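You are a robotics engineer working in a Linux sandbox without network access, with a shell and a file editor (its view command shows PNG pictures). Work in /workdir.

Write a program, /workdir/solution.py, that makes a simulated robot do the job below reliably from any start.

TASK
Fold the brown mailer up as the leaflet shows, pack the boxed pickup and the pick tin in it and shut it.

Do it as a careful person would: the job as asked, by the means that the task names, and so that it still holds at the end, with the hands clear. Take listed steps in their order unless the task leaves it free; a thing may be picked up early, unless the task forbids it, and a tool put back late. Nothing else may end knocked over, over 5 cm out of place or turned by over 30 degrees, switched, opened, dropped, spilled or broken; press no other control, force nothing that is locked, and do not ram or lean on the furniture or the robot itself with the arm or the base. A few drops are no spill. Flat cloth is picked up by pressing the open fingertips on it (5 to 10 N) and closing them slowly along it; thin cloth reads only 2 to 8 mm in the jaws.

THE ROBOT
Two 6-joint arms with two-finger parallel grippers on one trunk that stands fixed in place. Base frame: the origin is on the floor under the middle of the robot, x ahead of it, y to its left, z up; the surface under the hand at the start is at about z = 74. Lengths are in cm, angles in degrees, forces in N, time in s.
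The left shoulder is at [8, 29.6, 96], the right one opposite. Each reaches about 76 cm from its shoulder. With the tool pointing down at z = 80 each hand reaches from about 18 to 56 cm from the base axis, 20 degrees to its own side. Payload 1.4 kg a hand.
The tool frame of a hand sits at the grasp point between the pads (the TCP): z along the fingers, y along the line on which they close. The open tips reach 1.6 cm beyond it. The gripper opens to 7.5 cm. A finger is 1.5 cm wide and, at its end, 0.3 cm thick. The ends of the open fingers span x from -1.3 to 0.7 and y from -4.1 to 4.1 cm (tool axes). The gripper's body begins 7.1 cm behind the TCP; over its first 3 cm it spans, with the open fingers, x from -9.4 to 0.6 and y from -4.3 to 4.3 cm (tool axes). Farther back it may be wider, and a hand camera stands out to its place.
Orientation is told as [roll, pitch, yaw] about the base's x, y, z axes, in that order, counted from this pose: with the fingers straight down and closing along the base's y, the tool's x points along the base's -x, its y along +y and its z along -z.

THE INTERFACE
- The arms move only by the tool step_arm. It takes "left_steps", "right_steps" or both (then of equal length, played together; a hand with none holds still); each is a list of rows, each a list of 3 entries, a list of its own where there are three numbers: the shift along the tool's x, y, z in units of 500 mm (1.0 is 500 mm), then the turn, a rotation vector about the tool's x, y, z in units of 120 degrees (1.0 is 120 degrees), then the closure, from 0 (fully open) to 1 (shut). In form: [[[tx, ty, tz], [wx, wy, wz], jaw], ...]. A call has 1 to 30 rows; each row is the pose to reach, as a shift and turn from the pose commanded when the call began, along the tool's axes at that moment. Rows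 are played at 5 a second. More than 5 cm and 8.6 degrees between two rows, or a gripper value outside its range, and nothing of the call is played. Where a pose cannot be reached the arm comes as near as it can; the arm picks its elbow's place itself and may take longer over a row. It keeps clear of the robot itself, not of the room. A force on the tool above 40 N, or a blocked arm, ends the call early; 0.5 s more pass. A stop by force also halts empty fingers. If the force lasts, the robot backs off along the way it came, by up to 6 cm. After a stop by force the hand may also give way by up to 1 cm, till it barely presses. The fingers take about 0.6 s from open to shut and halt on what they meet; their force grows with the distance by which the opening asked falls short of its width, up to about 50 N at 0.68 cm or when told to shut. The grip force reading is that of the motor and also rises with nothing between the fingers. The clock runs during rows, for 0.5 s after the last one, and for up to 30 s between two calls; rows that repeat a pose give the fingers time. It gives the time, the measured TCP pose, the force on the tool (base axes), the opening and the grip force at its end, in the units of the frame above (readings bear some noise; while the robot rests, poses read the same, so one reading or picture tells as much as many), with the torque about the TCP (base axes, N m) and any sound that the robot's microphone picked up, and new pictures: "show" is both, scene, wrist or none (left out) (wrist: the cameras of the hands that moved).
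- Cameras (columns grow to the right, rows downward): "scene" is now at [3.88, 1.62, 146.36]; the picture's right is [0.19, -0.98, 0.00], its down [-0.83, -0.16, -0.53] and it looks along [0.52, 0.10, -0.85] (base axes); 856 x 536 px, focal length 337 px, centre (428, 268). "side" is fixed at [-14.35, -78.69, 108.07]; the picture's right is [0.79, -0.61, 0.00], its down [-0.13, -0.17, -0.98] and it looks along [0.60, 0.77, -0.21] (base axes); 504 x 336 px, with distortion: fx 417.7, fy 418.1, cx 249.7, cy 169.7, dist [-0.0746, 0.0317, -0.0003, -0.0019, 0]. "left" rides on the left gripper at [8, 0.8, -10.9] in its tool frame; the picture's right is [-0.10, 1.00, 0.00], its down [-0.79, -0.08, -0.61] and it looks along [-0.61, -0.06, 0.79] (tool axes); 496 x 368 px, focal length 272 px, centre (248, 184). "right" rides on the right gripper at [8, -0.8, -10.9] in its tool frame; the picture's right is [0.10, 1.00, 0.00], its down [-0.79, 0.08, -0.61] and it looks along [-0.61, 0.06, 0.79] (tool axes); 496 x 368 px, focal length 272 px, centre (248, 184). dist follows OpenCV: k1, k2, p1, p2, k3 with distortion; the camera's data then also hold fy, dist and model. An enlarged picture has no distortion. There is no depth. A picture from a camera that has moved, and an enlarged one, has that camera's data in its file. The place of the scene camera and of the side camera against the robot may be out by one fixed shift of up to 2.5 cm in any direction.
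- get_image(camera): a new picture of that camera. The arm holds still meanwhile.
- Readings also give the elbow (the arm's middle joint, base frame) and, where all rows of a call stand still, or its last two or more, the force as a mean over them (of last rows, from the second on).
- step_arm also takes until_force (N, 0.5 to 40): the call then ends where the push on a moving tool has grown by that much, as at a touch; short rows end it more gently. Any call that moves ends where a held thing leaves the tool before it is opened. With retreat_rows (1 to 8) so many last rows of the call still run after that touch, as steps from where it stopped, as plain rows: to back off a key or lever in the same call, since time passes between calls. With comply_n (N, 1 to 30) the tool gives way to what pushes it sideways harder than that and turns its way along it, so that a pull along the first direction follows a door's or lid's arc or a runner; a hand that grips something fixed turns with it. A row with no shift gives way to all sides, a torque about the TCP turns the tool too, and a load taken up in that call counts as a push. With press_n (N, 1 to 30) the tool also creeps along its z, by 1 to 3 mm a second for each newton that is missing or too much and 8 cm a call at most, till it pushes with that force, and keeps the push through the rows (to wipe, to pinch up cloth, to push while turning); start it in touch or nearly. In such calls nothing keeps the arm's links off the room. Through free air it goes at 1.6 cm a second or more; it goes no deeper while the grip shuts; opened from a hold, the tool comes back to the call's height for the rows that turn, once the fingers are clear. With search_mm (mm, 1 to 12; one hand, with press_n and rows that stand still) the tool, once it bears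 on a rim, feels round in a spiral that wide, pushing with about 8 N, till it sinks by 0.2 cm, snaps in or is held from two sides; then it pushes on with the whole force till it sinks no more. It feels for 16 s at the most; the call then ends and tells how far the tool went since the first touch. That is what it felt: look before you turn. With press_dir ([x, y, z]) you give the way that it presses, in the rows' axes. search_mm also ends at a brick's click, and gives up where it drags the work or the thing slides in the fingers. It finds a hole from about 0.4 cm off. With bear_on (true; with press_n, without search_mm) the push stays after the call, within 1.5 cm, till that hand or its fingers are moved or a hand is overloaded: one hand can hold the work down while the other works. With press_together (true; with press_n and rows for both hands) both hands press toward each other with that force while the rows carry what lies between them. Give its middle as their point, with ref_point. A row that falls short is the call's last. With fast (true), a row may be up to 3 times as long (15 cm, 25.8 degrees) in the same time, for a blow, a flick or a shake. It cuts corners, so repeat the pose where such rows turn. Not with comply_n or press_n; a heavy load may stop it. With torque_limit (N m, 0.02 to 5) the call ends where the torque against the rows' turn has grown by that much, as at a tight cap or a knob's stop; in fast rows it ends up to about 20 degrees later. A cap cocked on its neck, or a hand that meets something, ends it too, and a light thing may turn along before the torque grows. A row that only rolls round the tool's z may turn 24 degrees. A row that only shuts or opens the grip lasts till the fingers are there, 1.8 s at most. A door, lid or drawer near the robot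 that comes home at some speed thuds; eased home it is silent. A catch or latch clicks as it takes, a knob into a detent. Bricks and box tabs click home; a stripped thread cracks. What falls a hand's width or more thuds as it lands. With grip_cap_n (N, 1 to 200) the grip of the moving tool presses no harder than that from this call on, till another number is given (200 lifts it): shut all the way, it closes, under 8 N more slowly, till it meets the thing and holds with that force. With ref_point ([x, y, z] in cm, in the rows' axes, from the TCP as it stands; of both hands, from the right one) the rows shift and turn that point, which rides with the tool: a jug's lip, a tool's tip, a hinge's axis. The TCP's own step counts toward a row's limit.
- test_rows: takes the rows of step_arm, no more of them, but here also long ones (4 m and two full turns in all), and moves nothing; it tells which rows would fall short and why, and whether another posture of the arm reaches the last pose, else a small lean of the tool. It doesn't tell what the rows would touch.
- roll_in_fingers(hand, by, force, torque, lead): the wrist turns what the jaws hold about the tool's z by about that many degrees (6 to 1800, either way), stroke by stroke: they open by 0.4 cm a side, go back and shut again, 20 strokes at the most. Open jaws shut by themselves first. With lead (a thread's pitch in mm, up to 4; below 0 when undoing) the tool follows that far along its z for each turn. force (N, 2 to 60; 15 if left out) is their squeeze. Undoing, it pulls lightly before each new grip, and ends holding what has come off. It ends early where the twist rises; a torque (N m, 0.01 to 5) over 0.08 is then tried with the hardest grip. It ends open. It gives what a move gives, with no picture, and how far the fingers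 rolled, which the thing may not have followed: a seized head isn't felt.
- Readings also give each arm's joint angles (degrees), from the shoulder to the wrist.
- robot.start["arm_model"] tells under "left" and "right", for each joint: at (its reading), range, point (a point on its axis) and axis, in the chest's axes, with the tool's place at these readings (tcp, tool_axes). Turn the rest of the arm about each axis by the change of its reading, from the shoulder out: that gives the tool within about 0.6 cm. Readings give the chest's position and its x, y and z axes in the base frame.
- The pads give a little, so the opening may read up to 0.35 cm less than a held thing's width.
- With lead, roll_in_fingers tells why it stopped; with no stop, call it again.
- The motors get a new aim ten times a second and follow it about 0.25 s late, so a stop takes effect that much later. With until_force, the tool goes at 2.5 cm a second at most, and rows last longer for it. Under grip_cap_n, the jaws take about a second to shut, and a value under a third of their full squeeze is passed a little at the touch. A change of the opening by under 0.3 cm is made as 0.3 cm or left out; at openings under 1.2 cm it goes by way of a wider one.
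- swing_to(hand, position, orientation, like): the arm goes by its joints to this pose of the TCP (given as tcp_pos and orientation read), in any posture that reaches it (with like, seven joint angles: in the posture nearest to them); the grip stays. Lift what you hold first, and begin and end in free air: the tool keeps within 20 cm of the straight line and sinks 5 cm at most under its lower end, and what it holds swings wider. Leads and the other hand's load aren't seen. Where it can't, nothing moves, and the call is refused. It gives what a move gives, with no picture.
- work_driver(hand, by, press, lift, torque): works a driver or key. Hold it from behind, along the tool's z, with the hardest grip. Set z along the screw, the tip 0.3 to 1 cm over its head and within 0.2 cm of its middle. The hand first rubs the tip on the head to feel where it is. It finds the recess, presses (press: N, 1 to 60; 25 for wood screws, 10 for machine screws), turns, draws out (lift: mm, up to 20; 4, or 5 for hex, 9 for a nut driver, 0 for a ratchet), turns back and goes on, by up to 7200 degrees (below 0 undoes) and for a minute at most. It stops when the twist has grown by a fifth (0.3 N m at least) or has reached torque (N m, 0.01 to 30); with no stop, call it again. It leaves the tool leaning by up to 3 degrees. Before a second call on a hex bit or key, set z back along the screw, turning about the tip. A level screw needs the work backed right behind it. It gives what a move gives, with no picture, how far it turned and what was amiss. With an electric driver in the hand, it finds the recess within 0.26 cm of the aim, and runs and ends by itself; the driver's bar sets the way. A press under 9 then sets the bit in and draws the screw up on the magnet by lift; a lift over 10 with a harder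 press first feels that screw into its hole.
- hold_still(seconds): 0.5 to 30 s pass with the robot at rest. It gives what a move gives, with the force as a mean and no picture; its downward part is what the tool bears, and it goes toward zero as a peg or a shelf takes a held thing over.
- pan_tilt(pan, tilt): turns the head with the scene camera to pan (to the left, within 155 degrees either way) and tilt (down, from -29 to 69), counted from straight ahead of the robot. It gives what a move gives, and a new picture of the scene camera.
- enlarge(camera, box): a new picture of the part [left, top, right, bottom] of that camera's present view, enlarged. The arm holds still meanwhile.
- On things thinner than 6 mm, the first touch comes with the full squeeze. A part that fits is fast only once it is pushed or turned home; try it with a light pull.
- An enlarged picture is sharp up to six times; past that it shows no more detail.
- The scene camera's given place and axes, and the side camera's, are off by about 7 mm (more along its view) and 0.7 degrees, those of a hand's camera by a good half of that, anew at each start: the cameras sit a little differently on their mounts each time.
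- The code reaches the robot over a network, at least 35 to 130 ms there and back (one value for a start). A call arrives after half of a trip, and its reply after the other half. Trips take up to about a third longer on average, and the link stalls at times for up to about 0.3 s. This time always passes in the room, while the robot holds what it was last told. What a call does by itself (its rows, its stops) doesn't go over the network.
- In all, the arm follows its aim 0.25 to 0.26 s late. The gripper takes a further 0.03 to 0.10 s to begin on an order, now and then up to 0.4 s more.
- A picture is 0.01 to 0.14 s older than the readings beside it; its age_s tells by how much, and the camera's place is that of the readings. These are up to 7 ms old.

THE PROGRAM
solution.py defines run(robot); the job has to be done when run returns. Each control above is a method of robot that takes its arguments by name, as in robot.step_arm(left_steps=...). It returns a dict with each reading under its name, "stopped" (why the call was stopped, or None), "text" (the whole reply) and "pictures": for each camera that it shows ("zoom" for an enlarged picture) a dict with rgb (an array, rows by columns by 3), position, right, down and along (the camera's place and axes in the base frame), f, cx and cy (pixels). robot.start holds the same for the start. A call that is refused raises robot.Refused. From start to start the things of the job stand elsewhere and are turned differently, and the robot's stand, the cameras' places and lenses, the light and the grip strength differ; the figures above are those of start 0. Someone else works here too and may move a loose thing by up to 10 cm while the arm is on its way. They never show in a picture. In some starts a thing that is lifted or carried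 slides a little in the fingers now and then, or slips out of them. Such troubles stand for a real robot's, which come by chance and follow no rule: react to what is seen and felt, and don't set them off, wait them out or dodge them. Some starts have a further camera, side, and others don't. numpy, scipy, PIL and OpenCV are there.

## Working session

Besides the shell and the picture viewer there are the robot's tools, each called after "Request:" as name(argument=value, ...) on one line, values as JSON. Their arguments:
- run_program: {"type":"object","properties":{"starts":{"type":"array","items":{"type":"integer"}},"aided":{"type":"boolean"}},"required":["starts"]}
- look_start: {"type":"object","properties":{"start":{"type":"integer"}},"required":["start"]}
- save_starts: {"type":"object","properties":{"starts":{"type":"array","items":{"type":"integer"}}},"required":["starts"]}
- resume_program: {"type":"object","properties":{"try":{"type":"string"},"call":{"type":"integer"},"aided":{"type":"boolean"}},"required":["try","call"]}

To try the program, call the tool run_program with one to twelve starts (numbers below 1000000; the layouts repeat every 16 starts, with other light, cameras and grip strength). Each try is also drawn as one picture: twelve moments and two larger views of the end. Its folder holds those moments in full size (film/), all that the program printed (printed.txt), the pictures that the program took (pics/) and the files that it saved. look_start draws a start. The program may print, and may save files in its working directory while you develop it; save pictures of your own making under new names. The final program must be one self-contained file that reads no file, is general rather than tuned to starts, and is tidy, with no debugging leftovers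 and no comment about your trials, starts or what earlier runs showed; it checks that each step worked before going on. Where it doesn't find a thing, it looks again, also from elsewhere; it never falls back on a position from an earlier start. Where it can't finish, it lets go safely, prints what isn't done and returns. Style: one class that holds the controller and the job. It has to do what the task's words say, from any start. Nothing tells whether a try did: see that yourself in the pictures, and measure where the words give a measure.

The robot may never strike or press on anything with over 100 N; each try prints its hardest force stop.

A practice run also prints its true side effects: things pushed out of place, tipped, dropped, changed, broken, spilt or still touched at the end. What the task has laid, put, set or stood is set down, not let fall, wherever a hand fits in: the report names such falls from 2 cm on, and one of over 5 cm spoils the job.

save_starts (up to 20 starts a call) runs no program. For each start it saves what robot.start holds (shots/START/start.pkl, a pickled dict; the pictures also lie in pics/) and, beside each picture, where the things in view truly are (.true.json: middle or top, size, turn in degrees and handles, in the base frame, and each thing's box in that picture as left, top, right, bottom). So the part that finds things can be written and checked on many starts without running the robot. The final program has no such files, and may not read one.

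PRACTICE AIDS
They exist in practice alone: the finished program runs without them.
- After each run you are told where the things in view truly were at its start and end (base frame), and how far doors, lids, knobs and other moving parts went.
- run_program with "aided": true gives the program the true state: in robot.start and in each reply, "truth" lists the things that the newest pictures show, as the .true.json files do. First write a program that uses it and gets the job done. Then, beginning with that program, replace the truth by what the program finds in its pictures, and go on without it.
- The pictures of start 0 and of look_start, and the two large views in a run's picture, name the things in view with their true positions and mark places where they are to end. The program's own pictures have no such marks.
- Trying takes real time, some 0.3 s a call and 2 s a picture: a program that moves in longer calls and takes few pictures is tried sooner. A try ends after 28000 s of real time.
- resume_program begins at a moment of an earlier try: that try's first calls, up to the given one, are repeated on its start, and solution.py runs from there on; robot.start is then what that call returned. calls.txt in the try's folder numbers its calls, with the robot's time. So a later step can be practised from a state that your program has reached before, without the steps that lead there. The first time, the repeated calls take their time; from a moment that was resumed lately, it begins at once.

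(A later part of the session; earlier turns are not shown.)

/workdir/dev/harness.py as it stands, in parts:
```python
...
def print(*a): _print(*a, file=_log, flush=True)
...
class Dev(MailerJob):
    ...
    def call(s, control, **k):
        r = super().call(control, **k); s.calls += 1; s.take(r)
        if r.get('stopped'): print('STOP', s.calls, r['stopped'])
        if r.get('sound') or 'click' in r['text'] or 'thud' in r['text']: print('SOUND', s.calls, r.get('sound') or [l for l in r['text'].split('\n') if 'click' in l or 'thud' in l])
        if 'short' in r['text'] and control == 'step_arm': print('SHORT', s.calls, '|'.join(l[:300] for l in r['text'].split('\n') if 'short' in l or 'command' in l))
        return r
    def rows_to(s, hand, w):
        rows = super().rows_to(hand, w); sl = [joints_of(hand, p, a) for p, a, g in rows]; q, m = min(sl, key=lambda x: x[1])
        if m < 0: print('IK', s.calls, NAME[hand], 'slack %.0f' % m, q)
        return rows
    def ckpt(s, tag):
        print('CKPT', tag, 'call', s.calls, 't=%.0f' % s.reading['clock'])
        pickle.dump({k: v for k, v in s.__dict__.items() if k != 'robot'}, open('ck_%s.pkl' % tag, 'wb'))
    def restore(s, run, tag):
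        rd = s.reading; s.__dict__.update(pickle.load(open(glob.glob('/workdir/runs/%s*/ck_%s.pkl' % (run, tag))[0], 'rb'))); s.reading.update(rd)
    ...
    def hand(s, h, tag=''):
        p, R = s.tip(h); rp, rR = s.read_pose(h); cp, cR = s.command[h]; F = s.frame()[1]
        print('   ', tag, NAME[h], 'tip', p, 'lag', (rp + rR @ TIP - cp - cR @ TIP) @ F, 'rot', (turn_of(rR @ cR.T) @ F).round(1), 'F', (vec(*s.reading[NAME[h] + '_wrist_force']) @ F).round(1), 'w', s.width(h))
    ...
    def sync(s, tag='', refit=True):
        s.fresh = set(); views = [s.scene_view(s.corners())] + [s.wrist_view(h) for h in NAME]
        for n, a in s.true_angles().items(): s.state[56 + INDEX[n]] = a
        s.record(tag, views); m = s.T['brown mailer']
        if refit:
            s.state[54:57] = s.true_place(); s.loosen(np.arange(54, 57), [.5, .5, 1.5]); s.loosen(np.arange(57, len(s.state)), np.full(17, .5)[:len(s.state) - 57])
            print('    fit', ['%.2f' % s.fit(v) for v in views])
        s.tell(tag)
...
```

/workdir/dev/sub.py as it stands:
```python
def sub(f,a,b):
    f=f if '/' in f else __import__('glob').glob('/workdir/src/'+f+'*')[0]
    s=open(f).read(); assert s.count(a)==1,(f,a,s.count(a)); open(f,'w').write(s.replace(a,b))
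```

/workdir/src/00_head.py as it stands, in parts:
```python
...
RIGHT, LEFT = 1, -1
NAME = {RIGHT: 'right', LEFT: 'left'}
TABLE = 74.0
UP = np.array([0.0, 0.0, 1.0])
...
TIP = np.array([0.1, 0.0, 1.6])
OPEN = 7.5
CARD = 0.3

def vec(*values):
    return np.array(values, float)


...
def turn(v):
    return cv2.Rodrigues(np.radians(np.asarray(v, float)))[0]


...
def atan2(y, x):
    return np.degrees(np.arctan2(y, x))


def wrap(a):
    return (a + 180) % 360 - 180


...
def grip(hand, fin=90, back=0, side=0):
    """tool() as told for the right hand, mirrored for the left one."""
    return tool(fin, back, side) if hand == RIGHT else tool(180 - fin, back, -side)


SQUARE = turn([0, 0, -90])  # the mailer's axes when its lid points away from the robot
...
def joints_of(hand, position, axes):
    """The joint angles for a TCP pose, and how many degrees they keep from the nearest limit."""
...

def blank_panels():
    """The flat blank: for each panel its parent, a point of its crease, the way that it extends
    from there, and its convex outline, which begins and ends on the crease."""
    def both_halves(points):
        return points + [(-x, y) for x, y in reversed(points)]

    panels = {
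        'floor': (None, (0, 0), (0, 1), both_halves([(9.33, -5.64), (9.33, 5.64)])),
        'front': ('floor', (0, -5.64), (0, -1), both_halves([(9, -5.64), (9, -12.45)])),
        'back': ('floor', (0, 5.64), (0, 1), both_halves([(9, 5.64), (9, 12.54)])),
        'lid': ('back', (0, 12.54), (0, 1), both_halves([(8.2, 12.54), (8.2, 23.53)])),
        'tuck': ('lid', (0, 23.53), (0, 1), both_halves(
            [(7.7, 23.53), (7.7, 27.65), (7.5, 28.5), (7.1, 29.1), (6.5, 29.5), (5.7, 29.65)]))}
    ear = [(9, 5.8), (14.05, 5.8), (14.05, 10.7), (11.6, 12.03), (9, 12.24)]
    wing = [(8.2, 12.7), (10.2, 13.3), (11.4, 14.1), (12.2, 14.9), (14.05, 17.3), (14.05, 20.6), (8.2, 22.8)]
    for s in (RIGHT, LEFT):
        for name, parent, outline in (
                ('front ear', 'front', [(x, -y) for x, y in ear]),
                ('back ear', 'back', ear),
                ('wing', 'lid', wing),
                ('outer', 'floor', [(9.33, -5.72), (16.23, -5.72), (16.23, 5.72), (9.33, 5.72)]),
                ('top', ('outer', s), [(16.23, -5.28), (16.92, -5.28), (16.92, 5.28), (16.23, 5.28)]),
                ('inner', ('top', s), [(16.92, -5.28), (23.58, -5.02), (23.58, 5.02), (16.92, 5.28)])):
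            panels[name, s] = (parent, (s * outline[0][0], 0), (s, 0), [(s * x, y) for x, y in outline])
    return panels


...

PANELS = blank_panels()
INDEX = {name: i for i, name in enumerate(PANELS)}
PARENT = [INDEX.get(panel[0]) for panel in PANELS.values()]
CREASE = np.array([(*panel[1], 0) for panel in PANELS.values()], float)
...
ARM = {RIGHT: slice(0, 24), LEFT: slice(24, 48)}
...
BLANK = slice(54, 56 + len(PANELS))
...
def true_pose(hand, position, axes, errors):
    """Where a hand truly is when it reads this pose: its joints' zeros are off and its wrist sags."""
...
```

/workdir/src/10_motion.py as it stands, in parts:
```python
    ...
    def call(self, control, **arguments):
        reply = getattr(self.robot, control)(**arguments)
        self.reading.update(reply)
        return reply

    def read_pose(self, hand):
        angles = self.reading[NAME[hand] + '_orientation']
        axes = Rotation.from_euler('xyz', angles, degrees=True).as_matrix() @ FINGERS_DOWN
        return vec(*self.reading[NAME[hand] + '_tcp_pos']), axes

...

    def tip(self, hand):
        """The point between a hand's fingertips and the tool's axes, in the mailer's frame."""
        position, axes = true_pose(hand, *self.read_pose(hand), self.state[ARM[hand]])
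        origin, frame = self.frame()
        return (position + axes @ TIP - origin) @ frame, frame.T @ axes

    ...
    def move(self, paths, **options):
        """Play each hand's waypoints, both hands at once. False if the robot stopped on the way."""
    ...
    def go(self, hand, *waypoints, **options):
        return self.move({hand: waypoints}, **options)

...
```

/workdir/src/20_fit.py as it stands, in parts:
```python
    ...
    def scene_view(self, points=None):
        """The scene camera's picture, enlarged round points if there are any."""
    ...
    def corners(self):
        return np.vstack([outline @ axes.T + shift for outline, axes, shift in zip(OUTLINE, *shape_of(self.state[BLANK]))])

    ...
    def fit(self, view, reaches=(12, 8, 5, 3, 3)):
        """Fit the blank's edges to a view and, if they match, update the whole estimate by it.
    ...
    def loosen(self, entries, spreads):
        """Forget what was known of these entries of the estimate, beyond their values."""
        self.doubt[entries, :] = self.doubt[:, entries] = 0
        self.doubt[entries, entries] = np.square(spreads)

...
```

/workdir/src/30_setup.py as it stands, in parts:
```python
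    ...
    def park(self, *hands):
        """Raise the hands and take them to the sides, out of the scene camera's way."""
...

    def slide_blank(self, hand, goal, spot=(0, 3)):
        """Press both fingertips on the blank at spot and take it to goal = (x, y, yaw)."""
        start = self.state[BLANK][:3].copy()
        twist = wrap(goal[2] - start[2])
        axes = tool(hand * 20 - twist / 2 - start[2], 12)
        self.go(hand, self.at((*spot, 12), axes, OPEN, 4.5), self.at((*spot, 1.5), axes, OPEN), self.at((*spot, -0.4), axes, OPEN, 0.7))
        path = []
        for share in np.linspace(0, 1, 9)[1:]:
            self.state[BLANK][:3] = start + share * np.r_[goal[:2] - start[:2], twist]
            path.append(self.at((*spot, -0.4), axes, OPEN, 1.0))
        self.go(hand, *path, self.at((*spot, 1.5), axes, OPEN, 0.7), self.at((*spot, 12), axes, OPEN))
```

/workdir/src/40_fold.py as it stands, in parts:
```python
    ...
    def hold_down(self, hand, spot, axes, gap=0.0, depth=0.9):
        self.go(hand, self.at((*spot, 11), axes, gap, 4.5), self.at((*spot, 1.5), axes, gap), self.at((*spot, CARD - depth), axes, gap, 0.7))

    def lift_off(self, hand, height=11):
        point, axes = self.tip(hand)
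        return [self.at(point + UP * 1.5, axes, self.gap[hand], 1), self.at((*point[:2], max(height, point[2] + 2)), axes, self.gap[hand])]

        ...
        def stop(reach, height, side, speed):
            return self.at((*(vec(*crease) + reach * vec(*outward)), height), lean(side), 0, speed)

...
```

Request:
resume_program(try="013_start13", call=35, aided=true)

```text
start 13: the program ran to its end; ended at 95 s after 104 calls; force stops 1, the hardest at 50 N; side effects: spares box lid is still touched; picture: runs/014_start13/film.png
truly, at the start (base frame, cm): brown mailer middle [35.2, -3.3, 74.1], turned -79.0 degrees; boxed pickup middle [46.8, 24.4, 75.3], turned -12.0 degrees; brown mailer inside top [35.6, -3.2, 74.3], turned -79.0 degrees; pick tin middle [36.5, -35.6, 74.8], turned 139.0 degrees; brown mailer left outer wall middle [32.9, 9.3, 74.1], turned to -0.0 degrees (shut 90.0, open 0.0); brown mailer left wall top middle [32.2, 13.0, 74.1], turned to 0.0 degrees (shut 90.0, open 0.0); brown mailer left front ear middle [24.3, 6.4, 74.1], turned to -0.0 degrees (shut 90.0, open 0.0); brown mailer left inner wall middle [31.5, 16.6, 74.1], turned to 0.0 degrees (shut 90.0, open 0.0); brown mailer left back ear middle [41.9, 9.6, 74.1], turned to 0.0 degrees (shut 90.0, open 0.0); brown mailer front wall middle [26.3, -5.0, 74.1], turned to 0.0 degrees (shut 90.0, open 0.0); brown mailer back wall middle [44.2, -1.6, 74.1], turned to -0.0 degrees (shut 90.0, open 0.0); brown mailer right wall top middle [38.3, -19.6, 74.1], turned to 0.0 degrees (shut 90.0, open 0.0); brown mailer right inner wall middle [38.9, -23.3, 74.1], turned to 0.0 degrees (shut 90.0, open 0.0); brown mailer right front ear middle [28.5, -16.3,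 74.1], turned to -0.0 degrees (shut 90.0, open 0.0); brown mailer right outer wall middle [37.6, -15.9, 74.1], turned to -0.0 degrees (shut 90.0, open 0.0); brown mailer left lid wing middle [51.0, 10.6, 74.1], turned to 0.0 degrees (shut 90.0, open 0.0)
truly, at the end (base frame, cm): brown mailer middle [33.1, -1.0, 74.2], turned -81.0 degrees; boxed pickup middle [46.8, 24.4, 75.3], turned -12.0 degrees; brown mailer inside top [33.5, -0.9, 74.3], turned -81.0 degrees; pick tin middle [36.5, -35.6, 74.8], turned 139.0 degrees; brown mailer lid middle [50.9, 1.9, 74.1], turned to 0.0 degrees (shut 90.0, open 0.0); brown mailer right lid wing middle [52.6, -8.7, 74.2], turned to 0.7 degrees (shut 90.0, open 0.0); brown mailer left lid wing middle [49.1, 12.6, 74.2], turned to 0.0 degrees (shut 90.0, open 0.0); brown mailer back wall middle [42.1, 0.5, 74.2], turned to -0.0 degrees (shut 90.0, open 0.0); brown mailer tuck flap middle [59.3, 3.3, 74.2], turned to 0.0 degrees (shut 90.0, open 0.0); brown mailer right back ear middle [43.8, -10.9, 74.2], turned to 0.0 degrees (shut 90.0, open 0.0); brown mailer left back ear middle [40.0, 11.8, 74.2], turned to 0.0 degrees (shut 90.0, open 0.0); brown mailer right wall top middle [35.8, -17.4, 74.2], turned to -0.0 degrees (shut 90.0, open 0.0); brown mailer right outer wall middle [35.2, -13.6, 74.2], turned to 0.0 degrees (shut 90.0, open 0.0); brown mailer left outer wall middle [31.0, 11.6, 74.2], turned to 0.0 degrees (shut 90.0, open 0.0); brown mailer right inner wall middle [36.4, -21.0, 74.2], turned to -0.0 degrees (shut 90.0, open 0.0); brown mailer left wall top middle [30.4, 15.4, 74.2], turned to -0.0 degrees (shut 90.0, open 0.0)
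truly, parts that move: brown mailer left outer wall turns from 90 (shut) to 0 (open) degrees: -0 at the start, -0 to -0 on the way, 0 at the end; brown mailer left wall top turns from 90 (shut) to 0 (open) degrees: 0 at the start, 0 to 0 on the way, -0 at the end; brown mailer left front ear turns from 90 (shut) to 0 (open) degrees: -0 at the start, -0 to -0 on the way, 0 at the end; brown mailer left inner wall turns from 90 (shut) to 0 (open) degrees: 0 at the start, 0 to 0 on the way, 0 at the end; brown mailer left back ear turns from 90 (shut) to 0 (open) degrees: 0 at the start, 0 to 0 on the way, 0 at the end; brown mailer front wall turns from 90 (shut) to 0 (open) degrees: 0 at the start, 0 to 0 on the way, 0 at the end; brown mailer back wall turns from 90 (shut) to 0 (open) degrees: -0 at the start, -0 to -0 on the way, -0 at the end; brown mailer right wall top turns from 90 (shut) to 0 (open) degrees: 0 at the start, 0 to 0 on the way, -0 at the end
```

```bash
cd /workdir; dev/l
```

```text
== runs/014_start13
    hold left tip [-2.48 18.04  0.32] lag [0.53 0.05 0.91] rot [-0.  -1.6 -0.7] F [-3.6 -3.5  8.4] w 0.0
    fit ['0.81', '0.55', '0.71']
held       t=38 [32.9, -1.0, 74.2] -80.0 0 est [ 33.59  -0.83 -80.54] 
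IK 39 right slack -47 [ 17.92  77.27  77.27 183.16  -1.21   5.22]
SHORT 40 right hand out of reach, approached as far as the arm can: row 7 (row 7: joint 4 at its end (1 is at the shoulder); short by 2.2 cm and 1.0 degrees)
variant 15 0 -0.35 -0.1 0.6
    touch right tip [15.69 19.55  0.25] lag [0.29 0.56 0.56] rot [ 1.3 -0.1 -0.3] F [ 0.3 -0.4  2. ] w 0.0
    slid 0 right tip [14.15 19.57  0.33] lag [0.69 0.58 0.39] rot [ 1.5 -0.9 -0.3] F [ 2.  -4.3  0.8] w 0.0
    up.7 1 right tip [14.13 19.5   0.76] lag [0.68 0.51 0.02] rot [ 1.3 -0.9 -0.3] F [ 0.1  0.3 -1.4] w 0.0
    up1.7 1 right tip [13.77 19.54  1.82] lag [0.51 0.55 0.09] rot [ 1.2 -0.7 -0.4] F [ 0.9 -0.  -1.2] w 0.0
    fit ['0.81', '0.84', '0.70']
after      t=48 [33.0, -1.1, 74.2] -80.0 0 est [ 33.65  -0.86 -80.55] Rw=1
variant 0 0 -0.35 -0.1 0.6
IK 51 right slack -39 [ 17.91  84.81  84.81 182.74  -1.3    5.21]
SHORT 52 right hand out of reach, approached as far as the arm can: row 2 (row 2: the arm can't take that pose from this posture; short by 0.4 cm and 7.0 degrees)
    touch right tip [15.81 18.59  1.1 ] lag [-0. -0.  0.] rot [0. 0. 0.] F [ 0.3  2.3 -3.2] w 0.0
IK 52 right slack -41 [ 19.87  86.17  86.17 182.71  -1.31   7.16]
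SHORT 53 right hand out of reach, approached as far as the arm can: row 1 (row 1: the arm can't take that pose from this posture; short by 0.3 cm and 1.0 degrees)
    slid 1 right tip [15.72 18.73  1.33] lag [-0. -0. -0.] rot [0. 0. 0.] F [-0.7  2.1 -2.9] w 0.0
IK 54 right slack -41 [ 19.86  85.35  85.35 182.72  -1.31   7.15]
SHORT 55 right hand out of reach, approached as far as the arm can: row 2 (row 2: the arm can't take that pose from this posture; short by 0.5 cm and 1.0 degrees)
    up.7 1 right tip [15.51 19.19  1.72] lag [ 0.  0. -0.] rot [0. 0. 0.] F [ 0.   1.4 -1.1] w 0.0
IK 56 right slack -42 [ 20.05  84.32  84.32 182.72  -1.31   7.35]
SHORT 57 right hand out of reach, approached as far as the arm can: row 1 (row 1: the arm can't take that pose from this posture; short by 0.3 cm and 1.0 degrees)
    up1.7 1 right tip [15.42 19.26  1.88] lag [ 0.  0. -0.] rot [0. 0. 0.] F [ 1.1 -2.1  1.1] w 0.0
IK 58 right slack -40 [ 17.91  83.99  83.99 182.74  -1.3    5.2 ]
SHORT 59 right hand out of reach, approached as far as the arm can: row 1 (row 1: the arm can't take that pose from this posture; short by 0.2 cm and 4.0 degrees)
    fit ['0.82', '0.67', '0.68']
after      t=53 [33.0, -1.1, 74.2] -80.0 0 est [ 33.66  -0.86 -80.55] Rw=1
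variant 0 0 -0.5 -0.3 1.0
IK 62 right slack -40 [ 17.89  84.73  84.73 182.68  -1.33   5.15]
SHORT 63 right hand out of reach, approached as far as the arm can: row 1 (row 1: the arm can't take that pose from this posture; short by 0.7 cm and 7.0 degrees)
    touch right tip [15.58 18.5   1.31] lag [0. 0. 0.] rot [0. 0. 0.] F [ 0.1  2.8 -1.7] w 0.0
IK 63 right slack -43 [ 20.24  86.29  86.29 182.66  -1.35   7.49]
SHORT 64 right hand out of reach, approached as far as the arm can: row 1 (row 1: the arm can't take that pose from this posture; short by 0.4 cm and 1.0 degrees)
    slid 1 right tip [15.43 18.69  1.54] lag [ 0. -0.  0.] rot [0. 0. 0.] F [ 0.9 -0.8  0.3] w 0.0
IK 65 right slack -43 [ 20.23  85.27  85.27 182.66  -1.35   7.49]
SHORT 66 right hand out of reach, approached as far as the arm can: row 2 (row 2: the arm can't take that pose from this posture; short by 0.5 cm and 1.0 degrees)
    up.7 1 right tip [15.37 18.4   1.37] lag [-0. -0. -0.] rot [0. 0. 0.] F [ 0.3  3.3 -2.3] w 0.0
IK 67 right slack -44 [ 20.42  84.25  84.25 182.67  -1.35   7.67]
SHORT 68 right hand out of reach, approached as far as the arm can: row 1 (row 1: the arm can't take that pose from this posture; short by 0.4 cm and 1.0 degrees)
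    up1.7 1 right tip [15.28 18.38  1.5 ] lag [-0. -0. -0.] rot [0. 0. 0.] F [ 1.2 -3.7  2. ] w 0.0
IK 69 right slack -41 [ 17.89  83.91  83.91 182.69  -1.33   5.14]
SHORT 70 right hand out of reach, approached as far as the arm can: row 1 (row 1: the arm can't take that pose from this posture; short by 0.6 cm and 4.0 degrees)
    fit ['0.82', '0.53', '0.69']
after      t=58 [33.0, -1.1, 74.2] -80.0 0 est [ 33.67  -0.86 -80.56] Rw=1
variant 15 0 -0.5 -0.3 1.0
STOP 74 stopped in row 5 (right hand): the force on the tool passed its limit at 50 N (the readings are from after the stop); the commanded pose is now the measured one
    touch right tip [15.23 19.44  3.09] lag [0. 0. 0.] rot [0. 0. 0.] F [ 1.2 -5.1 -0.6] w 0.0
    slid -0 right tip [13.11 19.21  0.07] lag [0.06 0.21 0.34] rot [ 1.  -0.2  0.3] F [ 1.8 -7.5  3.8] w 0.0
    up.7 0 right tip [13.04 19.18  0.58] lag [-0.01  0.18 -0.14] rot [ 0.9 -0.2  0.3] F [-0.3  3.  -1.3] w 0.0
    up1.7 0 right tip [12.77 19.18  1.53] lag [-0.08  0.18 -0.19] rot [ 0.9 -0.2  0.2] F [-0.6  2.6 -1.4] w 0.0
    fit ['0.82', '0.89', '0.68']
after      t=67 [33.0, -1.2, 74.2] -81.0 0 est [ 33.72  -0.95 -80.81] 
variant 0 -10 -0.5 -0.3 1.0
IK 84 right slack -47 [ 20.85  85.08  85.08 184.77   8.46   8.45]
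SHORT 85 right hand out of reach, approached as far as the arm can: row 2 (row 2: the arm can't take that pose from this posture; short by 0.2 cm and 5.0 degrees)
    touch right tip [15.4  18.57  1.26] lag [ 0.  0. -0.] rot [0. 0. 0.] F [ 0.5  1.3 -1. ] w 0.0
IK 85 right slack -51 [ 23.15  86.62  86.62 185.13   8.35  10.77]
SHORT 86 right hand out of reach, approached as far as the arm can: row 1 (row 1: the arm can't take that pose from this posture; short by 0.4 cm and 1.0 degrees)
    slid 0 right tip [15.34 18.61  1.47] lag [-0.  0.  0.] rot [0. 0. 0.] F [ 0.5  5.  -1.7] w 0.0
IK 87 right slack -52 [ 23.14  85.61  85.61 185.13   8.35  10.76]
SHORT 88 right hand out of reach, approached as far as the arm can: row 1 (row 1: the arm can't take that pose from this posture; short by 0.3 cm and 1.0 degrees)
    up.7 0 right tip [15.12 19.4   2.09] lag [-0. -0.  0.] rot [0. 0. 0.] F [-0.1 -1.2  1.8] w 0.0
IK 89 right slack -53 [ 23.32  84.61  84.61 185.17   8.34  10.95]
SHORT 90 right hand out of reach, approached as far as the arm can: row 1 (row 1: the arm can't take that pose from this posture; short by 0.3 cm and 2.0 degrees)
    up1.7 0 right tip [15.2  18.6   1.44] lag [-0. -0.  0.] rot [0. 0. 0.] F [-0.   2.9 -1.9] w 0.0
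IK 91 right slack -48 [ 20.84  84.27  84.27 184.77   8.46   8.44]
SHORT 92 right hand out of reach, approached as far as the arm can: row 1 (row 1: the arm can't take that pose from this posture; short by 0.6 cm and 5.0 degrees)
    fit ['0.81', '0.68', '0.71']
after      t=72 [33.1, -1.2, 74.2] -81.0 0 est [ 33.75  -0.95 -80.86] 
variant 0 10 -0.5 -0.3 1.0
IK 95 right slack -37 [ 14.5   85.02  85.02 181.76 -11.34   2.03]
SHORT 96 right hand out of reach, approached as far as the arm can: row 1 (row 1: the arm can't take that pose from this posture; short by 0.4 cm and 5.0 degrees)
    touch right tip [15.21 18.77  1.6 ] lag [ 0. -0. -0.] rot [0. 0. 0.] F [-0.7 -3.2  0.6] w 0.0
IK 96 right slack -38 [ 16.89  86.57  86.57 181.32 -11.31   4.45]
SHORT 97 right hand out of reach, approached as far as the arm can: row 2 (row 2: the arm can't take that pose from this posture; short by 0.6 cm and 3.0 degrees)
    slid 0 right tip [15.08 18.43  1.45] lag [-0. -0.  0.] rot [0. 0. 0.] F [-0.1 -1.4  0.5] w 0.0
IK 98 right slack -39 [ 16.88  85.53  85.53 181.32 -11.31   4.44]
SHORT 99 right hand out of reach, approached as far as the arm can: row 2 (row 2: the arm can't take that pose from this posture; short by 0.5 cm and 2.0 degrees)
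    up.7 0 right tip [15.01 17.92  1.17] lag [ 0. -0. -0.] rot [0. 0. 0.] F [-0.5  2.3 -1.9] w 0.0
IK 100 right slack -39 [ 17.07  84.5   84.5  181.29 -11.31   4.64]
SHORT 101 right hand out of reach, approached as far as the arm can: row 1 (row 1: the arm can't take that pose from this posture; short by 0.3 cm and 2.0 degrees)
    up1.7 0 right tip [14.77 18.45  1.51] lag [-0. -0.  0.] rot [0. 0. 0.] F [ 0.6 -1.5  1.5] w 0.0
IK 102 right slack -38 [ 14.49  84.19  84.19 181.77 -11.34   2.03]
SHORT 103 right hand out of reach, approached as far as the arm can: row 1 (row 1: the arm can't take that pose from this posture; short by 0.5 cm and 4.0 degrees)
    fit ['0.81', '0.00', '0.71']
after      t=77 [33.1, -1.2, 74.2] -81.0 0 est [ 33.76  -0.96 -80.93] 
variant 15 -10 -0.5 -0.3 1.0
    touch right tip [15.64 18.47  0.65] lag [ 0.26 -0.53  1.15] rot [-0.6 -0.5  0.2] F [ 0.4 -8.2 11.6] w 0.0
    slid 2 right tip [14.02 19.05  0.12] lag [0.97 0.06 0.41] rot [ 0.1 -1.5  0.5] F [ 4.7 -4.2  0.3] w 0.0
    up.7 1 right tip [13.36 18.96  0.71] lag [ 0.31 -0.04  0.01] rot [-0.1 -0.2  0.6] F [-1.2  3.6 -2.5] w 0.0
    up1.7 1 right tip [13.05 18.92  1.57] lag [ 0.2  -0.08 -0.13] rot [-0.1 -0.   0.4] F [-0.1  0.5 -1.6] w 0.0
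    fit ['0.82', '0.88', '0.74']
after      t=85 [33.0, -1.0, 74.2] -81.0 0 est [ 33.74  -0.81 -80.92] 
variant 0 0 -0.5 -0.3 1.5
IK 117 right slack -42 [ 17.8   84.78  84.78 182.74  -1.39   5.22]
SHORT 118 right hand out of reach, approached as far as the arm can: row 2 (row 2: the arm can't take that pose from this posture; short by 0.3 cm and 5.0 degrees)
    touch right tip [15.74 18.25  1.33] lag [-0. -0.  0.] rot [0. 0. 0.] F [-0.2  2.9 -2.9] w 0.0
IK 118 right slack -45 [ 20.64  86.33  86.33 182.71  -1.41   8.04]
SHORT 119 right hand out of reach, approached as far as the arm can: row 1 (row 1: the arm can't take that pose from this posture; short by 0.3 cm and 1.0 degrees)
    slid 1 right tip [15.72 18.17  1.39] lag [-0. -0. -0.] rot [0. 0. 0.] F [-0.3  2.7 -2. ] w 0.0
IK 120 right slack -46 [ 20.63  85.31  85.31 182.71  -1.41   8.03]
SHORT 121 right hand out of reach, approached as far as the arm can: row 2 (row 2: the arm can't take that pose from this posture; short by 0.5 cm and 1.0 degrees)
    up.7 1 right tip [15.31 19.13  2.02] lag [-0. -0. -0.] rot [0. 0. 0.] F [-0.3 -2.   0.8] w 0.0
IK 122 right slack -47 [ 20.82  84.3   84.3  182.71  -1.42   8.22]
SHORT 123 right hand out of reach, approached as far as the arm can: row 1 (row 1: the arm can't take that pose from this posture; short by 0.3 cm and 1.0 degrees)
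    up1.7 1 right tip [15.43 18.33  1.54] lag [ 0.  0. -0.] rot [0. 0. 0.] F [-0.7  1.2 -1.7] w 0.0
IK 124 right slack -43 [ 17.79  83.96  83.96 182.75  -1.39   5.21]
SHORT 125 right hand out of reach, approached as far as the arm can: row 1 (row 1: the arm can't take that pose from this posture; short by 0.4 cm and 3.0 degrees)
    fit ['0.82', '0.92', '0.73']
after      t=90 [33.1, -1.0, 74.2] -81.0 0 est [ 33.74  -0.82 -80.98] 
variant 0 -20 -0.5 -0.3 1.0
IK 128 right slack -57 [ 23.89  86.09  86.09 188.12  17.94  12.17]
SHORT 129 right hand out of reach, approached as far as the arm can: row 1 (row 1: the arm can't take that pose from this posture; short by 0.3 cm and 5.0 degrees)
    touch right tip [15.18 18.71  2.14] lag [-0.  0. -0.] rot [0. 0. 0.] F [ 0.3 -2.   1.6] w 0.0
IK 129 right slack -63 [ 26.12  87.61  87.61 188.87  17.7   14.51]
SHORT 130 right hand out of reach, approached as far as the arm can: row 1 (row 1: the arm can't take that pose from this posture; short by 0.4 cm and 2.0 degrees)
    slid 1 right tip [15.22 18.59  1.76] lag [0. 0. 0.] rot [0. 0. 0.] F [ 0.2 -1.3  0.5] w 0.0
IK 131 right slack -64 [ 26.11  86.62  86.62 188.87  17.7   14.5 ]
SHORT 132 right hand out of reach, approached as far as the arm can: row 1 (row 1: the arm can't take that pose from this posture; short by 0.3 cm and 2.0 degrees)
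    up.7 1 right tip [15.25 18.11  1.52] lag [-0. -0.  0.] rot [0. 0. 0.] F [ 0.1  0.6 -1.5] w 0.0
IK 133 right slack -65 [ 26.29  85.64  85.64 188.93  17.68  14.68]
SHORT 134 right hand out of reach, approached as far as the arm can: row 1 (row 1: the arm can't take that pose from this posture; short by 0.5 cm and 2.0 degrees)
    up1.7 1 right tip [15.22 18.04  1.68] lag [-0. -0. -0.] rot [0. 0. 0.] F [ 0.1  1.2 -1. ] w 0.0
IK 135 right slack -58 [ 23.88  85.29  85.29 188.12  17.94  12.17]
SHORT 136 right hand out of reach, approached as far as the arm can: row 1 (row 1: the arm can't take that pose from this posture; short by 0.3 cm and 4.0 degrees)
    fit ['0.82', '0.45', '0.72']
after      t=95 [33.1, -1.0, 74.2] -81.0 0 est [ 33.73  -0.8  -81.01] 
```

```bash
cd /workdir; cat dev/sub.py; python3 - <<'EOF'
import re
p='src/30_setup.py'; s=open(p).read()
s=s[:s.index('    def slide_blank')]
s+='''    def slide_blank(self, goal):
        """One stroke toward goal = (x, y, yaw), with a fingertip of each hand pressed on the card."""
        origin, frame = self.frame()
        yaw = self.state[BLANK][2]
        middle = origin + frame @ MIDDLE
        twist = np.clip(wrap(goal[2] - yaw), -50, 50)
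        shift = vec(*goal[:2], TABLE) + turn([0, 0, goal[2]]) @ MIDDLE - middle
        tracks = {hand: [middle + shift * share + turn([0, 0, twist * (share - 0.5)]) @ vec(0, -8 * hand, 0)
                         for share in np.linspace(0, 1, int(max(np.linalg.norm(shift), abs(twist) / 7)) + 3)] for hand in NAME}
        axes = {hand: easiest(hand, tracks[hand], [SQUARE @ grip(hand, 90, back, side) for back in (10, 0, 20, 30)
                                                   for side in (20, 30, 40)]) for hand in NAME}
        low = {hand: UP * (CARD + clearance(axes[hand], 0) - 0.65) for hand in NAME}
        self.move({hand: [(tracks[hand][0] + low[hand] + UP * height, axes[hand], 0, speed)
                          for height, speed in ((10, 4.5), (2, 3))] for hand in NAME})
        self.move({hand: [(tracks[hand][0] + low[hand], axes[hand], 0, 0.6)] for hand in NAME})
        began = {hand: self.true_tip(hand) for hand in NAME}
        self.move({hand: [(point + low[hand], axes[hand], 0, 2) for point in tracks[hand][1:]] for hand in NAME})
        behind = {hand: (began[hand] + tracks[hand][-1] - tracks[hand][0] - self.true_tip(hand)) * (1, 1, 0) for hand in NAME}
        self.move({hand: [(tracks[hand][-1] + low[hand] + np.clip(behind[hand], -2, 2), axes[hand], 0, 0.6)] for hand in NAME})
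        ended = {hand: self.true_tip(hand) for hand in NAME}
        self.move({hand: [(ended[hand] + UP * height, axes[hand], 0, speed)
                          for height, speed in ((-0.3, 1), (1.5, 0.7), (10, 4))] for hand in NAME})
        twist = wrap(atan2(*(ended[LEFT] - ended[RIGHT])[1::-1]) - atan2(*(began[LEFT] - began[RIGHT])[1::-1]))
        origin = (ended[LEFT] + ended[RIGHT]) / 2 + turn([0, 0, twist]) @ (origin - (began[LEFT] + began[RIGHT]) / 2)
        self.state[BLANK][:3] = origin[0], origin[1], wrap(yaw + twist)
'''
open(p,'w').write(s)

p='src/00_head.py'; s=open(p).read()
s=s.replace('''def blank_panels():''','''def easiest(hand, points, options):
    """The first of these tool axes that leaves the arm room at all points, or else the roomiest."""
    def room(axes):
        return min(min(joints_of(hand, point - axes @ TIP, axes)[1], 5 * ((point + axes @ CAMERA)[0] - DECK_EDGE))
                   for point in points)

    return max(options, key=lambda axes: min(room(axes), 15))


def clearance(axes, gap):
    """How far the lowest corner of the fingertips lies below their middle."""
    return 0.6 * abs(axes[2, 0]) + (gap / 2 + 0.3) * abs(axes[2, 1])


def blank_panels():''')
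s=s.replace("OPEN = 7.5\n","CAMERA = np.array([8.0, 0.0, -12.5])  # from the fingertips\nDECK_EDGE = 16.0  # of the robot's own body\nOPEN = 7.5\n")
s=s.replace("PANELS = blank_panels()\n","PANELS = blank_panels()\nMIDDLE = vec(0, 4.6, 0)  # of the smallest circle round the flat blank\n")
open(p,'w').write(s)

p='src/10_motion.py'; s=open(p).read()
s=s.replace('''    def tip(self, hand):''','''    def true_tip(self, hand):
        position, axes = true_pose(hand, *self.read_pose(hand), self.state[ARM[hand]])
        return position + axes @ TIP

    def tip(self, hand):''')
open(p,'w').write(s)

p='dev/harness.py'; s=open(p).read()
s=s.replace("""print('SHORT', s.calls, '|'.join(l[:300] for l in r['text'].split('\\n') if 'short' in l or 'command' in l))""","""print('SHORT', s.calls, '|'.join(l[:12] + l[l.find('('):][:130] for l in r['text'].split('\\n') if 'short' in l))""")
s=s.replace("print('IK', s.calls, NAME[hand], 'slack %.0f' % m, q)","print('IK', s.calls, NAME[hand], 'slack %.0f' % m, q.round())")
open(p,'w').write(s)
EOF
cat > dev/e7.py <<'EOF'
def run(robot):
    d=Dev(robot); d.restore('013','slid'); h=RIGHT
    d.slide_blank(vec(29,0,-90)); print('dead reckoning',d.state[54:57]); d.park(); d.sync('slid'); d.ckpt('slid')
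    d.hold_down(-h,(-3*h,18),grip(-h,90,15,35)); d.hand(-h,'hold')
    def wing():
        d.call('get_image',camera='right'); return d.T['brown mailer right lid wing']['now']
    d.go(h,d.at((15.5,19,9),grip(h,90,15,0),0,4.5))
    for gap,side,bite in ((0,0,1.4),(0,8,1.4),(4,10,1.4),(4,20,1.4),(4,30,1.4),(4,40,1.4),(4,20,.8)):
        R=grip(h,90,15,side); off=-R[:,1]*np.sign(R[0,1])*gap/2*(1,1,0)+UP*clearance(R,gap)
        if gap==0: off[0]+=.3
        def at(x,z,sp): return d.at(off+(x,19,z),R,gap,sp)
        def st(): p=d.tip(h)[0]-off; return '(%.2f %.2f) w%.0f F%s'%(p[0],p[2],wing(),(vec(*d.reading['right_wrist_force'])@d.frame()[1]).round()[[0,2]])
        o=[]
        d.go(h,at(15.2,2,3),at(15.2,-.3,.5)); o+=[st()]
        d.go(h,at(14.05-bite,-.25,.4)); o+=[st()]
        d.go(h,at(14.05-bite,.6,.3)); o+=[st()]
        d.go(h,at(14.05-bite,1.3,.4)); o+=[st()]
        print(gap,side,bite,*o)
        d.go(h,at(15.4,2,1)); d.sync('after')
    d.move({k:d.lift_off(k) for k in NAME})
EOF
dev/mk e7
```

```text
def sub(f,a,b):
    f=f if '/' in f else __import__('glob').glob('/workdir/src/'+f+'*')[0]
    s=open(f).read(); assert s.count(a)==1,(f,a,s.count(a)); open(f,'w').write(s.replace(a,b))
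```

Request:
resume_program(try="013_start13", call=35, aided=true)

```text
start 13: the program ran to its end; ended at 110 s after 96 calls; force stops 0; side effects: none; picture: runs/015_start13/film.png
truly, at the start (base frame, cm): brown mailer middle [35.2, -3.3, 74.1], turned -79.0 degrees; boxed pickup middle [46.8, 24.4, 75.3], turned -12.0 degrees; brown mailer inside top [35.6, -3.2, 74.3], turned -79.0 degrees; pick tin middle [36.5, -35.6, 74.8], turned 139.0 degrees; brown mailer left outer wall middle [32.9, 9.3, 74.1], turned to -0.0 degrees (shut 90.0, open 0.0); brown mailer left wall top middle [32.2, 13.0, 74.1], turned to 0.0 degrees (shut 90.0, open 0.0); brown mailer left front ear middle [24.3, 6.4, 74.1], turned to -0.0 degrees (shut 90.0, open 0.0); brown mailer left inner wall middle [31.5, 16.6, 74.1], turned to 0.0 degrees (shut 90.0, open 0.0); brown mailer left back ear middle [41.9, 9.6, 74.1], turned to 0.0 degrees (shut 90.0, open 0.0); brown mailer front wall middle [26.3, -5.0, 74.1], turned to 0.0 degrees (shut 90.0, open 0.0); brown mailer back wall middle [44.2, -1.6, 74.1], turned to -0.0 degrees (shut 90.0, open 0.0); brown mailer right wall top middle [38.3, -19.6, 74.1], turned to 0.0 degrees (shut 90.0, open 0.0); brown mailer right inner wall middle [38.9, -23.3, 74.1], turned to 0.0 degrees (shut 90.0, open 0.0); brown mailer right front ear middle [28.5, -16.3, 74.1], turned to -0.0 degrees (shut 90.0, open 0.0); brown mailer right outer wall middle [37.6, -15.9, 74.1], turned to -0.0 degrees (shut 90.0, open 0.0); brown mailer left lid wing middle [51.0, 10.6, 74.1], turned to 0.0 degrees (shut 90.0, open 0.0)
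truly, at the end (base frame, cm): brown mailer middle [29.8, -1.4, 74.2], turned -85.0 degrees; boxed pickup middle [46.8, 24.4, 75.3], turned -12.0 degrees; brown mailer inside top [30.2, -1.4, 74.3], turned -85.0 degrees; pick tin middle [36.5, -35.6, 74.8], turned 139.0 degrees; brown mailer right lid wing middle [48.7, -10.7, 74.2], turned to 0.4 degrees (shut 90.0, open 0.0); brown mailer lid middle [47.8, 0.1, 74.1], turned to 0.0 degrees (shut 90.0, open 0.0); brown mailer left lid wing middle [46.9, 10.8, 74.2], turned to 0.0 degrees (shut 90.0, open 0.0); brown mailer back wall middle [38.9, -0.7, 74.2], turned to -0.0 degrees (shut 90.0, open 0.0); brown mailer tuck flap middle [56.3, 0.8, 74.2], turned to 0.0 degrees (shut 90.0, open 0.0); brown mailer right back ear middle [39.7, -12.1, 74.2], turned to 0.0 degrees (shut 90.0, open 0.0); brown mailer left back ear middle [37.8, 10.8, 74.2], turned to 0.0 degrees (shut 90.0, open 0.0); brown mailer right outer wall middle [30.8, -14.2, 74.2], turned to 0.0 degrees (shut 90.0, open 0.0); brown mailer right wall top middle [31.2, -17.9, 74.2], turned to 0.0 degrees (shut 90.0, open 0.0); brown mailer left outer wall middle [28.8, 11.4, 74.2], turned to 0.0 degrees (shut 90.0, open 0.0); brown mailer right inner wall middle [31.5, -21.6, 74.2], turned to -0.0 degrees (shut 90.0, open 0.0); brown mailer left wall top middle [28.5, 15.1, 74.2], turned to -0.0 degrees (shut 90.0, open 0.0)
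truly, parts that move: brown mailer left outer wall turns from 90 (shut) to 0 (open) degrees: -0 at the start, -0 to -0 on the way, 0 at the end; brown mailer left wall top turns from 90 (shut) to 0 (open) degrees: 0 at the start, 0 to 0 on the way, -0 at the end; brown mailer left front ear turns from 90 (shut) to 0 (open) degrees: -0 at the start, -0 to -0 on the way, 0 at the end; brown mailer left inner wall turns from 90 (shut) to 0 (open) degrees: 0 at the start, 0 to 0 on the way, 0 at the end; brown mailer left back ear turns from 90 (shut) to 0 (open) degrees: 0 at the start, 0 to 0 on the way, 0 at the end; brown mailer front wall turns from 90 (shut) to 0 (open) degrees: 0 at the start, 0 to 0 on the way, 0 at the end; brown mailer back wall turns from 90 (shut) to 0 (open) degrees: -0 at the start, -0 to -0 on the way, -0 at the end; brown mailer right wall top turns from 90 (shut) to 0 (open) degrees: 0 at the start, 0 to 0 on the way, 0 at the end
```

```bash
cd /workdir; dev/l | grep -v fit
```

```text
== runs/015_start13
dead reckoning [ 29.07  -0.02 -89.9 ]
slid       t=47 [29.3, -0.8, 74.1] -86.0 0 est [ 29.99  -0.56 -85.88] 
CKPT slid call 44 t=47
    hold left tip [-2.44 18.17  0.31] lag [0.57 0.18 0.91] rot [ 0.1 -1.8 -0.3] F [-4.6 -4.6  9.6] w 0.0
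0 0 1.4 (15.05 0.03) w0 F[0. 5.] (14.31 0.01) w-0 F[7. 5.] (14.28 0.31) w2 F[ 5. -2.] (14.24 0.99) w8 F[ 5. -2.]
after      t=61 [29.7, -1.2, 74.2] -86.0 0 est [ 30.36  -1.02 -86.26] 
0 8 1.4 (15.28 -0.19) w0 F[0. 3.] (13.75 -0.18) w-0 F[5. 2.] (13.77 0.17) w2 F[ 3. -2.] (13.02 1.00) w1 F[ 1. -1.]
after      t=69 [29.7, -1.3, 74.2] -86.0 0 est [ 30.37  -1.05 -86.3 ] 
4 10 1.4 (15.40 -0.13) w1 F[0. 2.] (13.76 -0.30) w0 F[6. 2.] (13.72 0.27) w4 F[ 4. -2.] (13.73 0.80) w9 F[ 2. -3.]
after      t=76 [29.7, -1.3, 74.2] -86.0 0 est [ 30.37  -1.06 -86.34] 
4 20 1.4 (15.21 -0.10) w0 F[1. 1.] (13.73 -0.30) w-0 F[6. 6.] (13.74 0.09) w2 F[ 3. -3.] (13.70 0.72) w9 F[ 4. -2.]
after      t=84 [29.7, -1.3, 74.2] -86.0 0 est [ 30.37  -1.07 -86.36] 
4 30 1.4 (15.18 -0.15) w0 F[0. 1.] (13.67 -0.27) w-0 F[8. 9.] (13.71 -0.10) w1 F[ 5. -2.] (13.17 0.84) w0 F[-0. -2.]
after      t=92 [29.7, -1.3, 74.2] -86.0 0 est [ 30.38  -1.08 -86.36] 
4 40 1.4 (15.32 -0.22) w0 F[-0.  2.] (13.57 -0.26) w0 F[9. 6.] (13.54 -0.01) w-0 F[ 4. -0.] (12.83 1.09) w0 F[ 0. -2.]
after      t=100 [29.8, -1.4, 74.2] -85.0 0 est [ 30.5   -1.18 -85.66] 
4 20 0.8 (15.15 -0.09) w0 F[-0.  1.] (13.83 -0.29) w-0 F[4. 3.] (13.81 0.17) w3 F[ 2. -2.] (13.53 1.11) w0 F[ 0. -1.]
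after      t=108 [29.8, -1.4, 74.2] -85.0 0 est [ 30.5   -1.2  -85.68] 
```

```bash
cd /workdir
python3 - <<'EOF'
import sys; sys.path.insert(0,'dev')
from sub import sub
sub('40',"""        self.go(hand, self.at((*spot, 11), axes, gap, 4.5), self.at((*spot, 1.5), axes, gap), self.at((*spot, CARD - depth), axes, gap, 0.7))
""","""        touch = vec(*spot, CARD + clearance(axes, gap) - 0.2)
        self.go(hand, self.at((*spot, 11), axes, gap, 4.5), self.at(touch + 1.5 * UP, axes, gap),
                self.at(touch, axes, gap, 0.7), self.at(touch - depth * vec(*1.1 * axes[:2, 2], 1), axes, gap, 0.5))
""")
sub('30',"""tracks[hand][-1] + low[hand] + np.clip(behind[hand], -2, 2)""","""tracks[hand][-1] + low[hand] + np.clip(1.5 * behind[hand], -2.5, 2.5)""")
EOF
cat > dev/e7.py <<'EOF'
def run(robot):
    d=Dev(robot); d.restore('015','slid'); h=RIGHT
    d.hold_down(-h,(-3*h,18),grip(-h,90,15,35),depth=1.1); d.hand(-h,'hold')
    def wing():
        d.call('get_image',camera='right'); return d.T['brown mailer right lid wing']['now']
    d.go(h,d.at((15.5,19,9),grip(h,90,15,0),0,4.5)); d.sync('held')
    for rep in range(2):
      for gap,side in ((0,-6),(0,0),(7.5,6),(7.5,11),(7.5,16),(7.5,22)):
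        o=[]
        for bite in (1.2,1.8,2.4):
            R=grip(h,90,15,side); off=-R[:,1]*np.sign(R[0,1])*gap/2*(1,1,0)+UP*clearance(R,gap)
            if gap==0: off[0]+=.3
            def at(x,z,sp): return d.at(off+(x,19,z),R,gap,sp)
            d.go(h,at(15.2,2,3),at(15.2,-.4,.5),at(14.05-bite,-.4,.5))
            p=d.tip(h)[0]-off
            d.go(h,at(14.05-bite,1.7,.3 if rep else .7)); q=d.tip(h)[0]-off
            o+=['b%.1f (%.1f %.1f)>(%.1f %.1f) w%.0f |'%(bite,p[0],p[2],q[0],q[2],wing())]
            d.go(h,at(15.4,2,1)); d.fit_place()
        print(gap,side,*o,d.T['brown mailer']['centre'][:2],'rest %.0f'%wing())
    d.move({k:d.lift_off(k) for k in NAME})
EOF
cat >> dev/harness.py <<'EOF'
    def fit_place(s):
        s.loosen(np.arange(54, 57), [.5, .5, 1.5]); return s.fit(s.scene_view(s.corners()))
EOF
dev/mk e7
```

```text
(no output)
```

Request:
resume_program(try="015_start13", call=44, aided=true)

```text
start 13: the program ran to its end; ended at 277 s after 198 calls; force stops 0; side effects: none; picture: runs/016_start13/film.png
truly, at the start (base frame, cm): brown mailer middle [35.2, -3.3, 74.1], turned -79.0 degrees; boxed pickup middle [46.8, 24.4, 75.3], turned -12.0 degrees; brown mailer inside top [35.6, -3.2, 74.3], turned -79.0 degrees; pick tin middle [36.5, -35.6, 74.8], turned 139.0 degrees; brown mailer left outer wall middle [32.9, 9.3, 74.1], turned to -0.0 degrees (shut 90.0, open 0.0); brown mailer left wall top middle [32.2, 13.0, 74.1], turned to 0.0 degrees (shut 90.0, open 0.0); brown mailer left front ear middle [24.3, 6.4, 74.1], turned to -0.0 degrees (shut 90.0, open 0.0); brown mailer left inner wall middle [31.5, 16.6, 74.1], turned to 0.0 degrees (shut 90.0, open 0.0); brown mailer left back ear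 middle [41.9, 9.6, 74.1], turned to 0.0 degrees (shut 90.0, open 0.0); brown mailer front wall middle [26.3, -5.0, 74.1], turned to 0.0 degrees (shut 90.0, open 0.0); brown mailer back wall middle [44.2, -1.6, 74.1], turned to -0.0 degrees (shut 90.0, open 0.0); brown mailer right wall top middle [38.3, -19.6, 74.1], turned to 0.0 degrees (shut 90.0, open 0.0); brown mailer right inner wall middle [38.9, -23.3, 74.1], turned to 0.0 degrees (shut 90.0, open 0.0); brown mailer right front ear middle [28.5, -16.3, 74.1], turned to -0.0 degrees (shut 90.0, open 0.0); brown mailer right outer wall middle [37.6, -15.9, 74.1], turned to -0.0 degrees (shut 90.0, open 0.0); brown mailer left lid wing middle [51.0, 10.6, 74.1], turned to 0.0 degrees (shut 90.0, open 0.0)
truly, at the end (base frame, cm): brown mailer middle [29.4, -0.8, 74.2], turned -86.0 degrees; boxed pickup middle [46.8, 24.4, 75.3], turned -12.0 degrees; brown mailer inside top [29.8, -0.8, 74.3], turned -86.0 degrees; pick tin middle [36.5, -35.6, 74.8], turned 139.0 degrees; brown mailer right lid wing middle [48.2, -10.1, 74.6], turned to 9.3 degrees (shut 90.0, open 0.0); brown mailer lid middle [47.4, 0.6, 74.1], turned to 0.0 degrees (shut 90.0, open 0.0); brown mailer left lid wing middle [46.5, 11.3, 74.2], turned to 0.0 degrees (shut 90.0, open 0.0); brown mailer back wall middle [38.5, -0.1, 74.2], turned to -0.0 degrees (shut 90.0, open 0.0); brown mailer tuck flap middle [55.9, 1.2, 74.2], turned to 0.0 degrees (shut 90.0, open 0.0); brown mailer right back ear middle [39.2, -11.6, 74.2], turned to 0.0 degrees (shut 90.0, open 0.0); brown mailer left back ear middle [37.4, 11.4, 74.2], turned to 0.0 degrees (shut 90.0, open 0.0); brown mailer right outer wall middle [30.4, -13.6, 74.2], turned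 to 0.0 degrees (shut 90.0, open 0.0); brown mailer right wall top middle [30.7, -17.3, 74.2], turned to -0.0 degrees (shut 90.0, open 0.0); brown mailer left outer wall middle [28.4, 12.0, 74.2], turned to 0.0 degrees (shut 90.0, open 0.0); brown mailer right inner wall middle [30.9, -21.0, 74.2], turned to -0.0 degrees (shut 90.0, open 0.0); brown mailer left wall top middle [28.1, 15.7, 74.2], turned to -0.0 degrees (shut 90.0, open 0.0)
truly, parts that move: brown mailer left outer wall turns from 90 (shut) to 0 (open) degrees: -0 at the start, -0 to -0 on the way, 0 at the end; brown mailer left wall top turns from 90 (shut) to 0 (open) degrees: 0 at the start, 0 to 0 on the way, -0 at the end; brown mailer left front ear turns from 90 (shut) to 0 (open) degrees: -0 at the start, -0 to -0 on the way, 0 at the end; brown mailer left inner wall turns from 90 (shut) to 0 (open) degrees: 0 at the start, 0 to 0 on the way, 0 at the end; brown mailer left back ear turns from 90 (shut) to 0 (open) degrees: 0 at the start, 0 to 0 on the way, 0 at the end; brown mailer front wall turns from 90 (shut) to 0 (open) degrees: 0 at the start, 0 to 0 on the way, 0 at the end; brown mailer back wall turns from 90 (shut) to 0 (open) degrees: -0 at the start, -0 to -0 on the way, -0 at the end; brown mailer right wall top turns from 90 (shut) to 0 (open) degrees: 0 at the start, 0 to 0 on the way, -0 at the end
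```

```bash
cd /workdir; dev/l | grep -v fit; tail -3 runs/$(ls runs | tail -1)/printed.txt
```

```text
== runs/016_start13
    hold left tip [-3.02 17.83  0.31] lag [0.66 0.16 1.01] rot [ 0.2 -2.2 -0.7] F [-1.9  0.   8.2] w 0.0
held       t=53 [29.4, -0.8, 74.2] -86.0 0 est [ 30.06  -0.59 -85.96] 
0 -6 b1.2 (13.8 -0.2)>(13.1 1.5) w0 | b1.8 (13.7 -0.2)>(13.5 1.5) w15 | b2.4 (13.7 -0.2)>(13.5 1.5) w15 | [29.4, -0.8] rest 0
0 0 b1.2 (13.9 -0.2)>(13.2 1.4) w1 | b1.8 (13.7 -0.2)>(13.5 1.4) w15 | b2.4 (13.6 -0.1)>(13.4 1.5) w15 | [29.4, -0.8] rest 1
7.5 6 b1.2 (14.0 -0.4)>(13.7 1.2) w14 | b1.8 (13.8 -0.4)>(13.6 1.3) w16 | b2.4 (13.6 -0.4)>(13.5 1.3) w17 | [29.4, -0.8] rest 3
7.5 11 b1.2 (14.1 -0.4)>(13.6 1.2) w17 | b1.8 (13.7 -0.4)>(13.5 1.1) w17 | b2.4 (13.6 -0.5)>(13.5 1.1) w17 | [29.4, -0.8] rest 4
7.5 16 b1.2 (13.8 -0.3)>(13.6 1.3) w17 | b1.8 (13.7 -0.4)>(13.5 1.2) w18 | b2.4 (13.6 -0.5)>(13.4 1.1) w18 | [29.4, -0.8] rest 5
7.5 22 b1.2 (14.3 -0.4)>(13.6 1.1) w16 | b1.8 (13.6 -0.4)>(13.5 0.9) w16 | b2.4 (13.5 -0.5)>(13.4 0.9) w16 | [29.4, -0.8] rest 5
0 -6 b1.2 (13.9 -0.2)>(13.6 1.4) w15 | b1.8 (13.9 -0.2)>(13.5 1.4) w20 | b2.4 (13.8 -0.1)>(13.4 1.6) w23 | [29.4, -0.8] rest 7
0 0 b1.2 (13.9 -0.2)>(13.6 1.4) w20 | b1.8 (13.8 -0.2)>(13.5 1.4) w21 | b2.4 (13.8 -0.2)>(13.4 1.4) w22 | [29.4, -0.8] rest 7
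7.5 6 b1.2 (13.8 -0.3)>(13.5 1.4) w21 | b1.8 (13.7 -0.4)>(13.3 1.3) w23 | b2.4 (13.6 -0.4)>(13.3 1.2) w23 | [29.4, -0.8] rest 8
7.5 11 b1.2 (14.3 -0.4)>(13.4 1.3) w21 | b1.8 (13.6 -0.4)>(13.3 1.2) w23 | b2.4 (13.5 -0.4)>(13.2 1.2) w24 | [29.4, -0.8] rest 9
7.5 16 b1.2 (14.4 -0.5)>(13.4 1.2) w21 | b1.8 (14.1 -0.5)>(13.2 1.3) w24 | b2.4 (13.5 -0.5)>(13.1 1.1) w24 | [29.4, -0.8] rest 9
7.5 22 b1.2 (14.6 -0.5)>(13.4 1.2) w20 | b1.8 (14.3 -0.5)>(13.2 1.0) w21 | b2.4 (13.7 -0.5)>(13.1 0.9) w21 | [29.4, -0.8] rest 9
```

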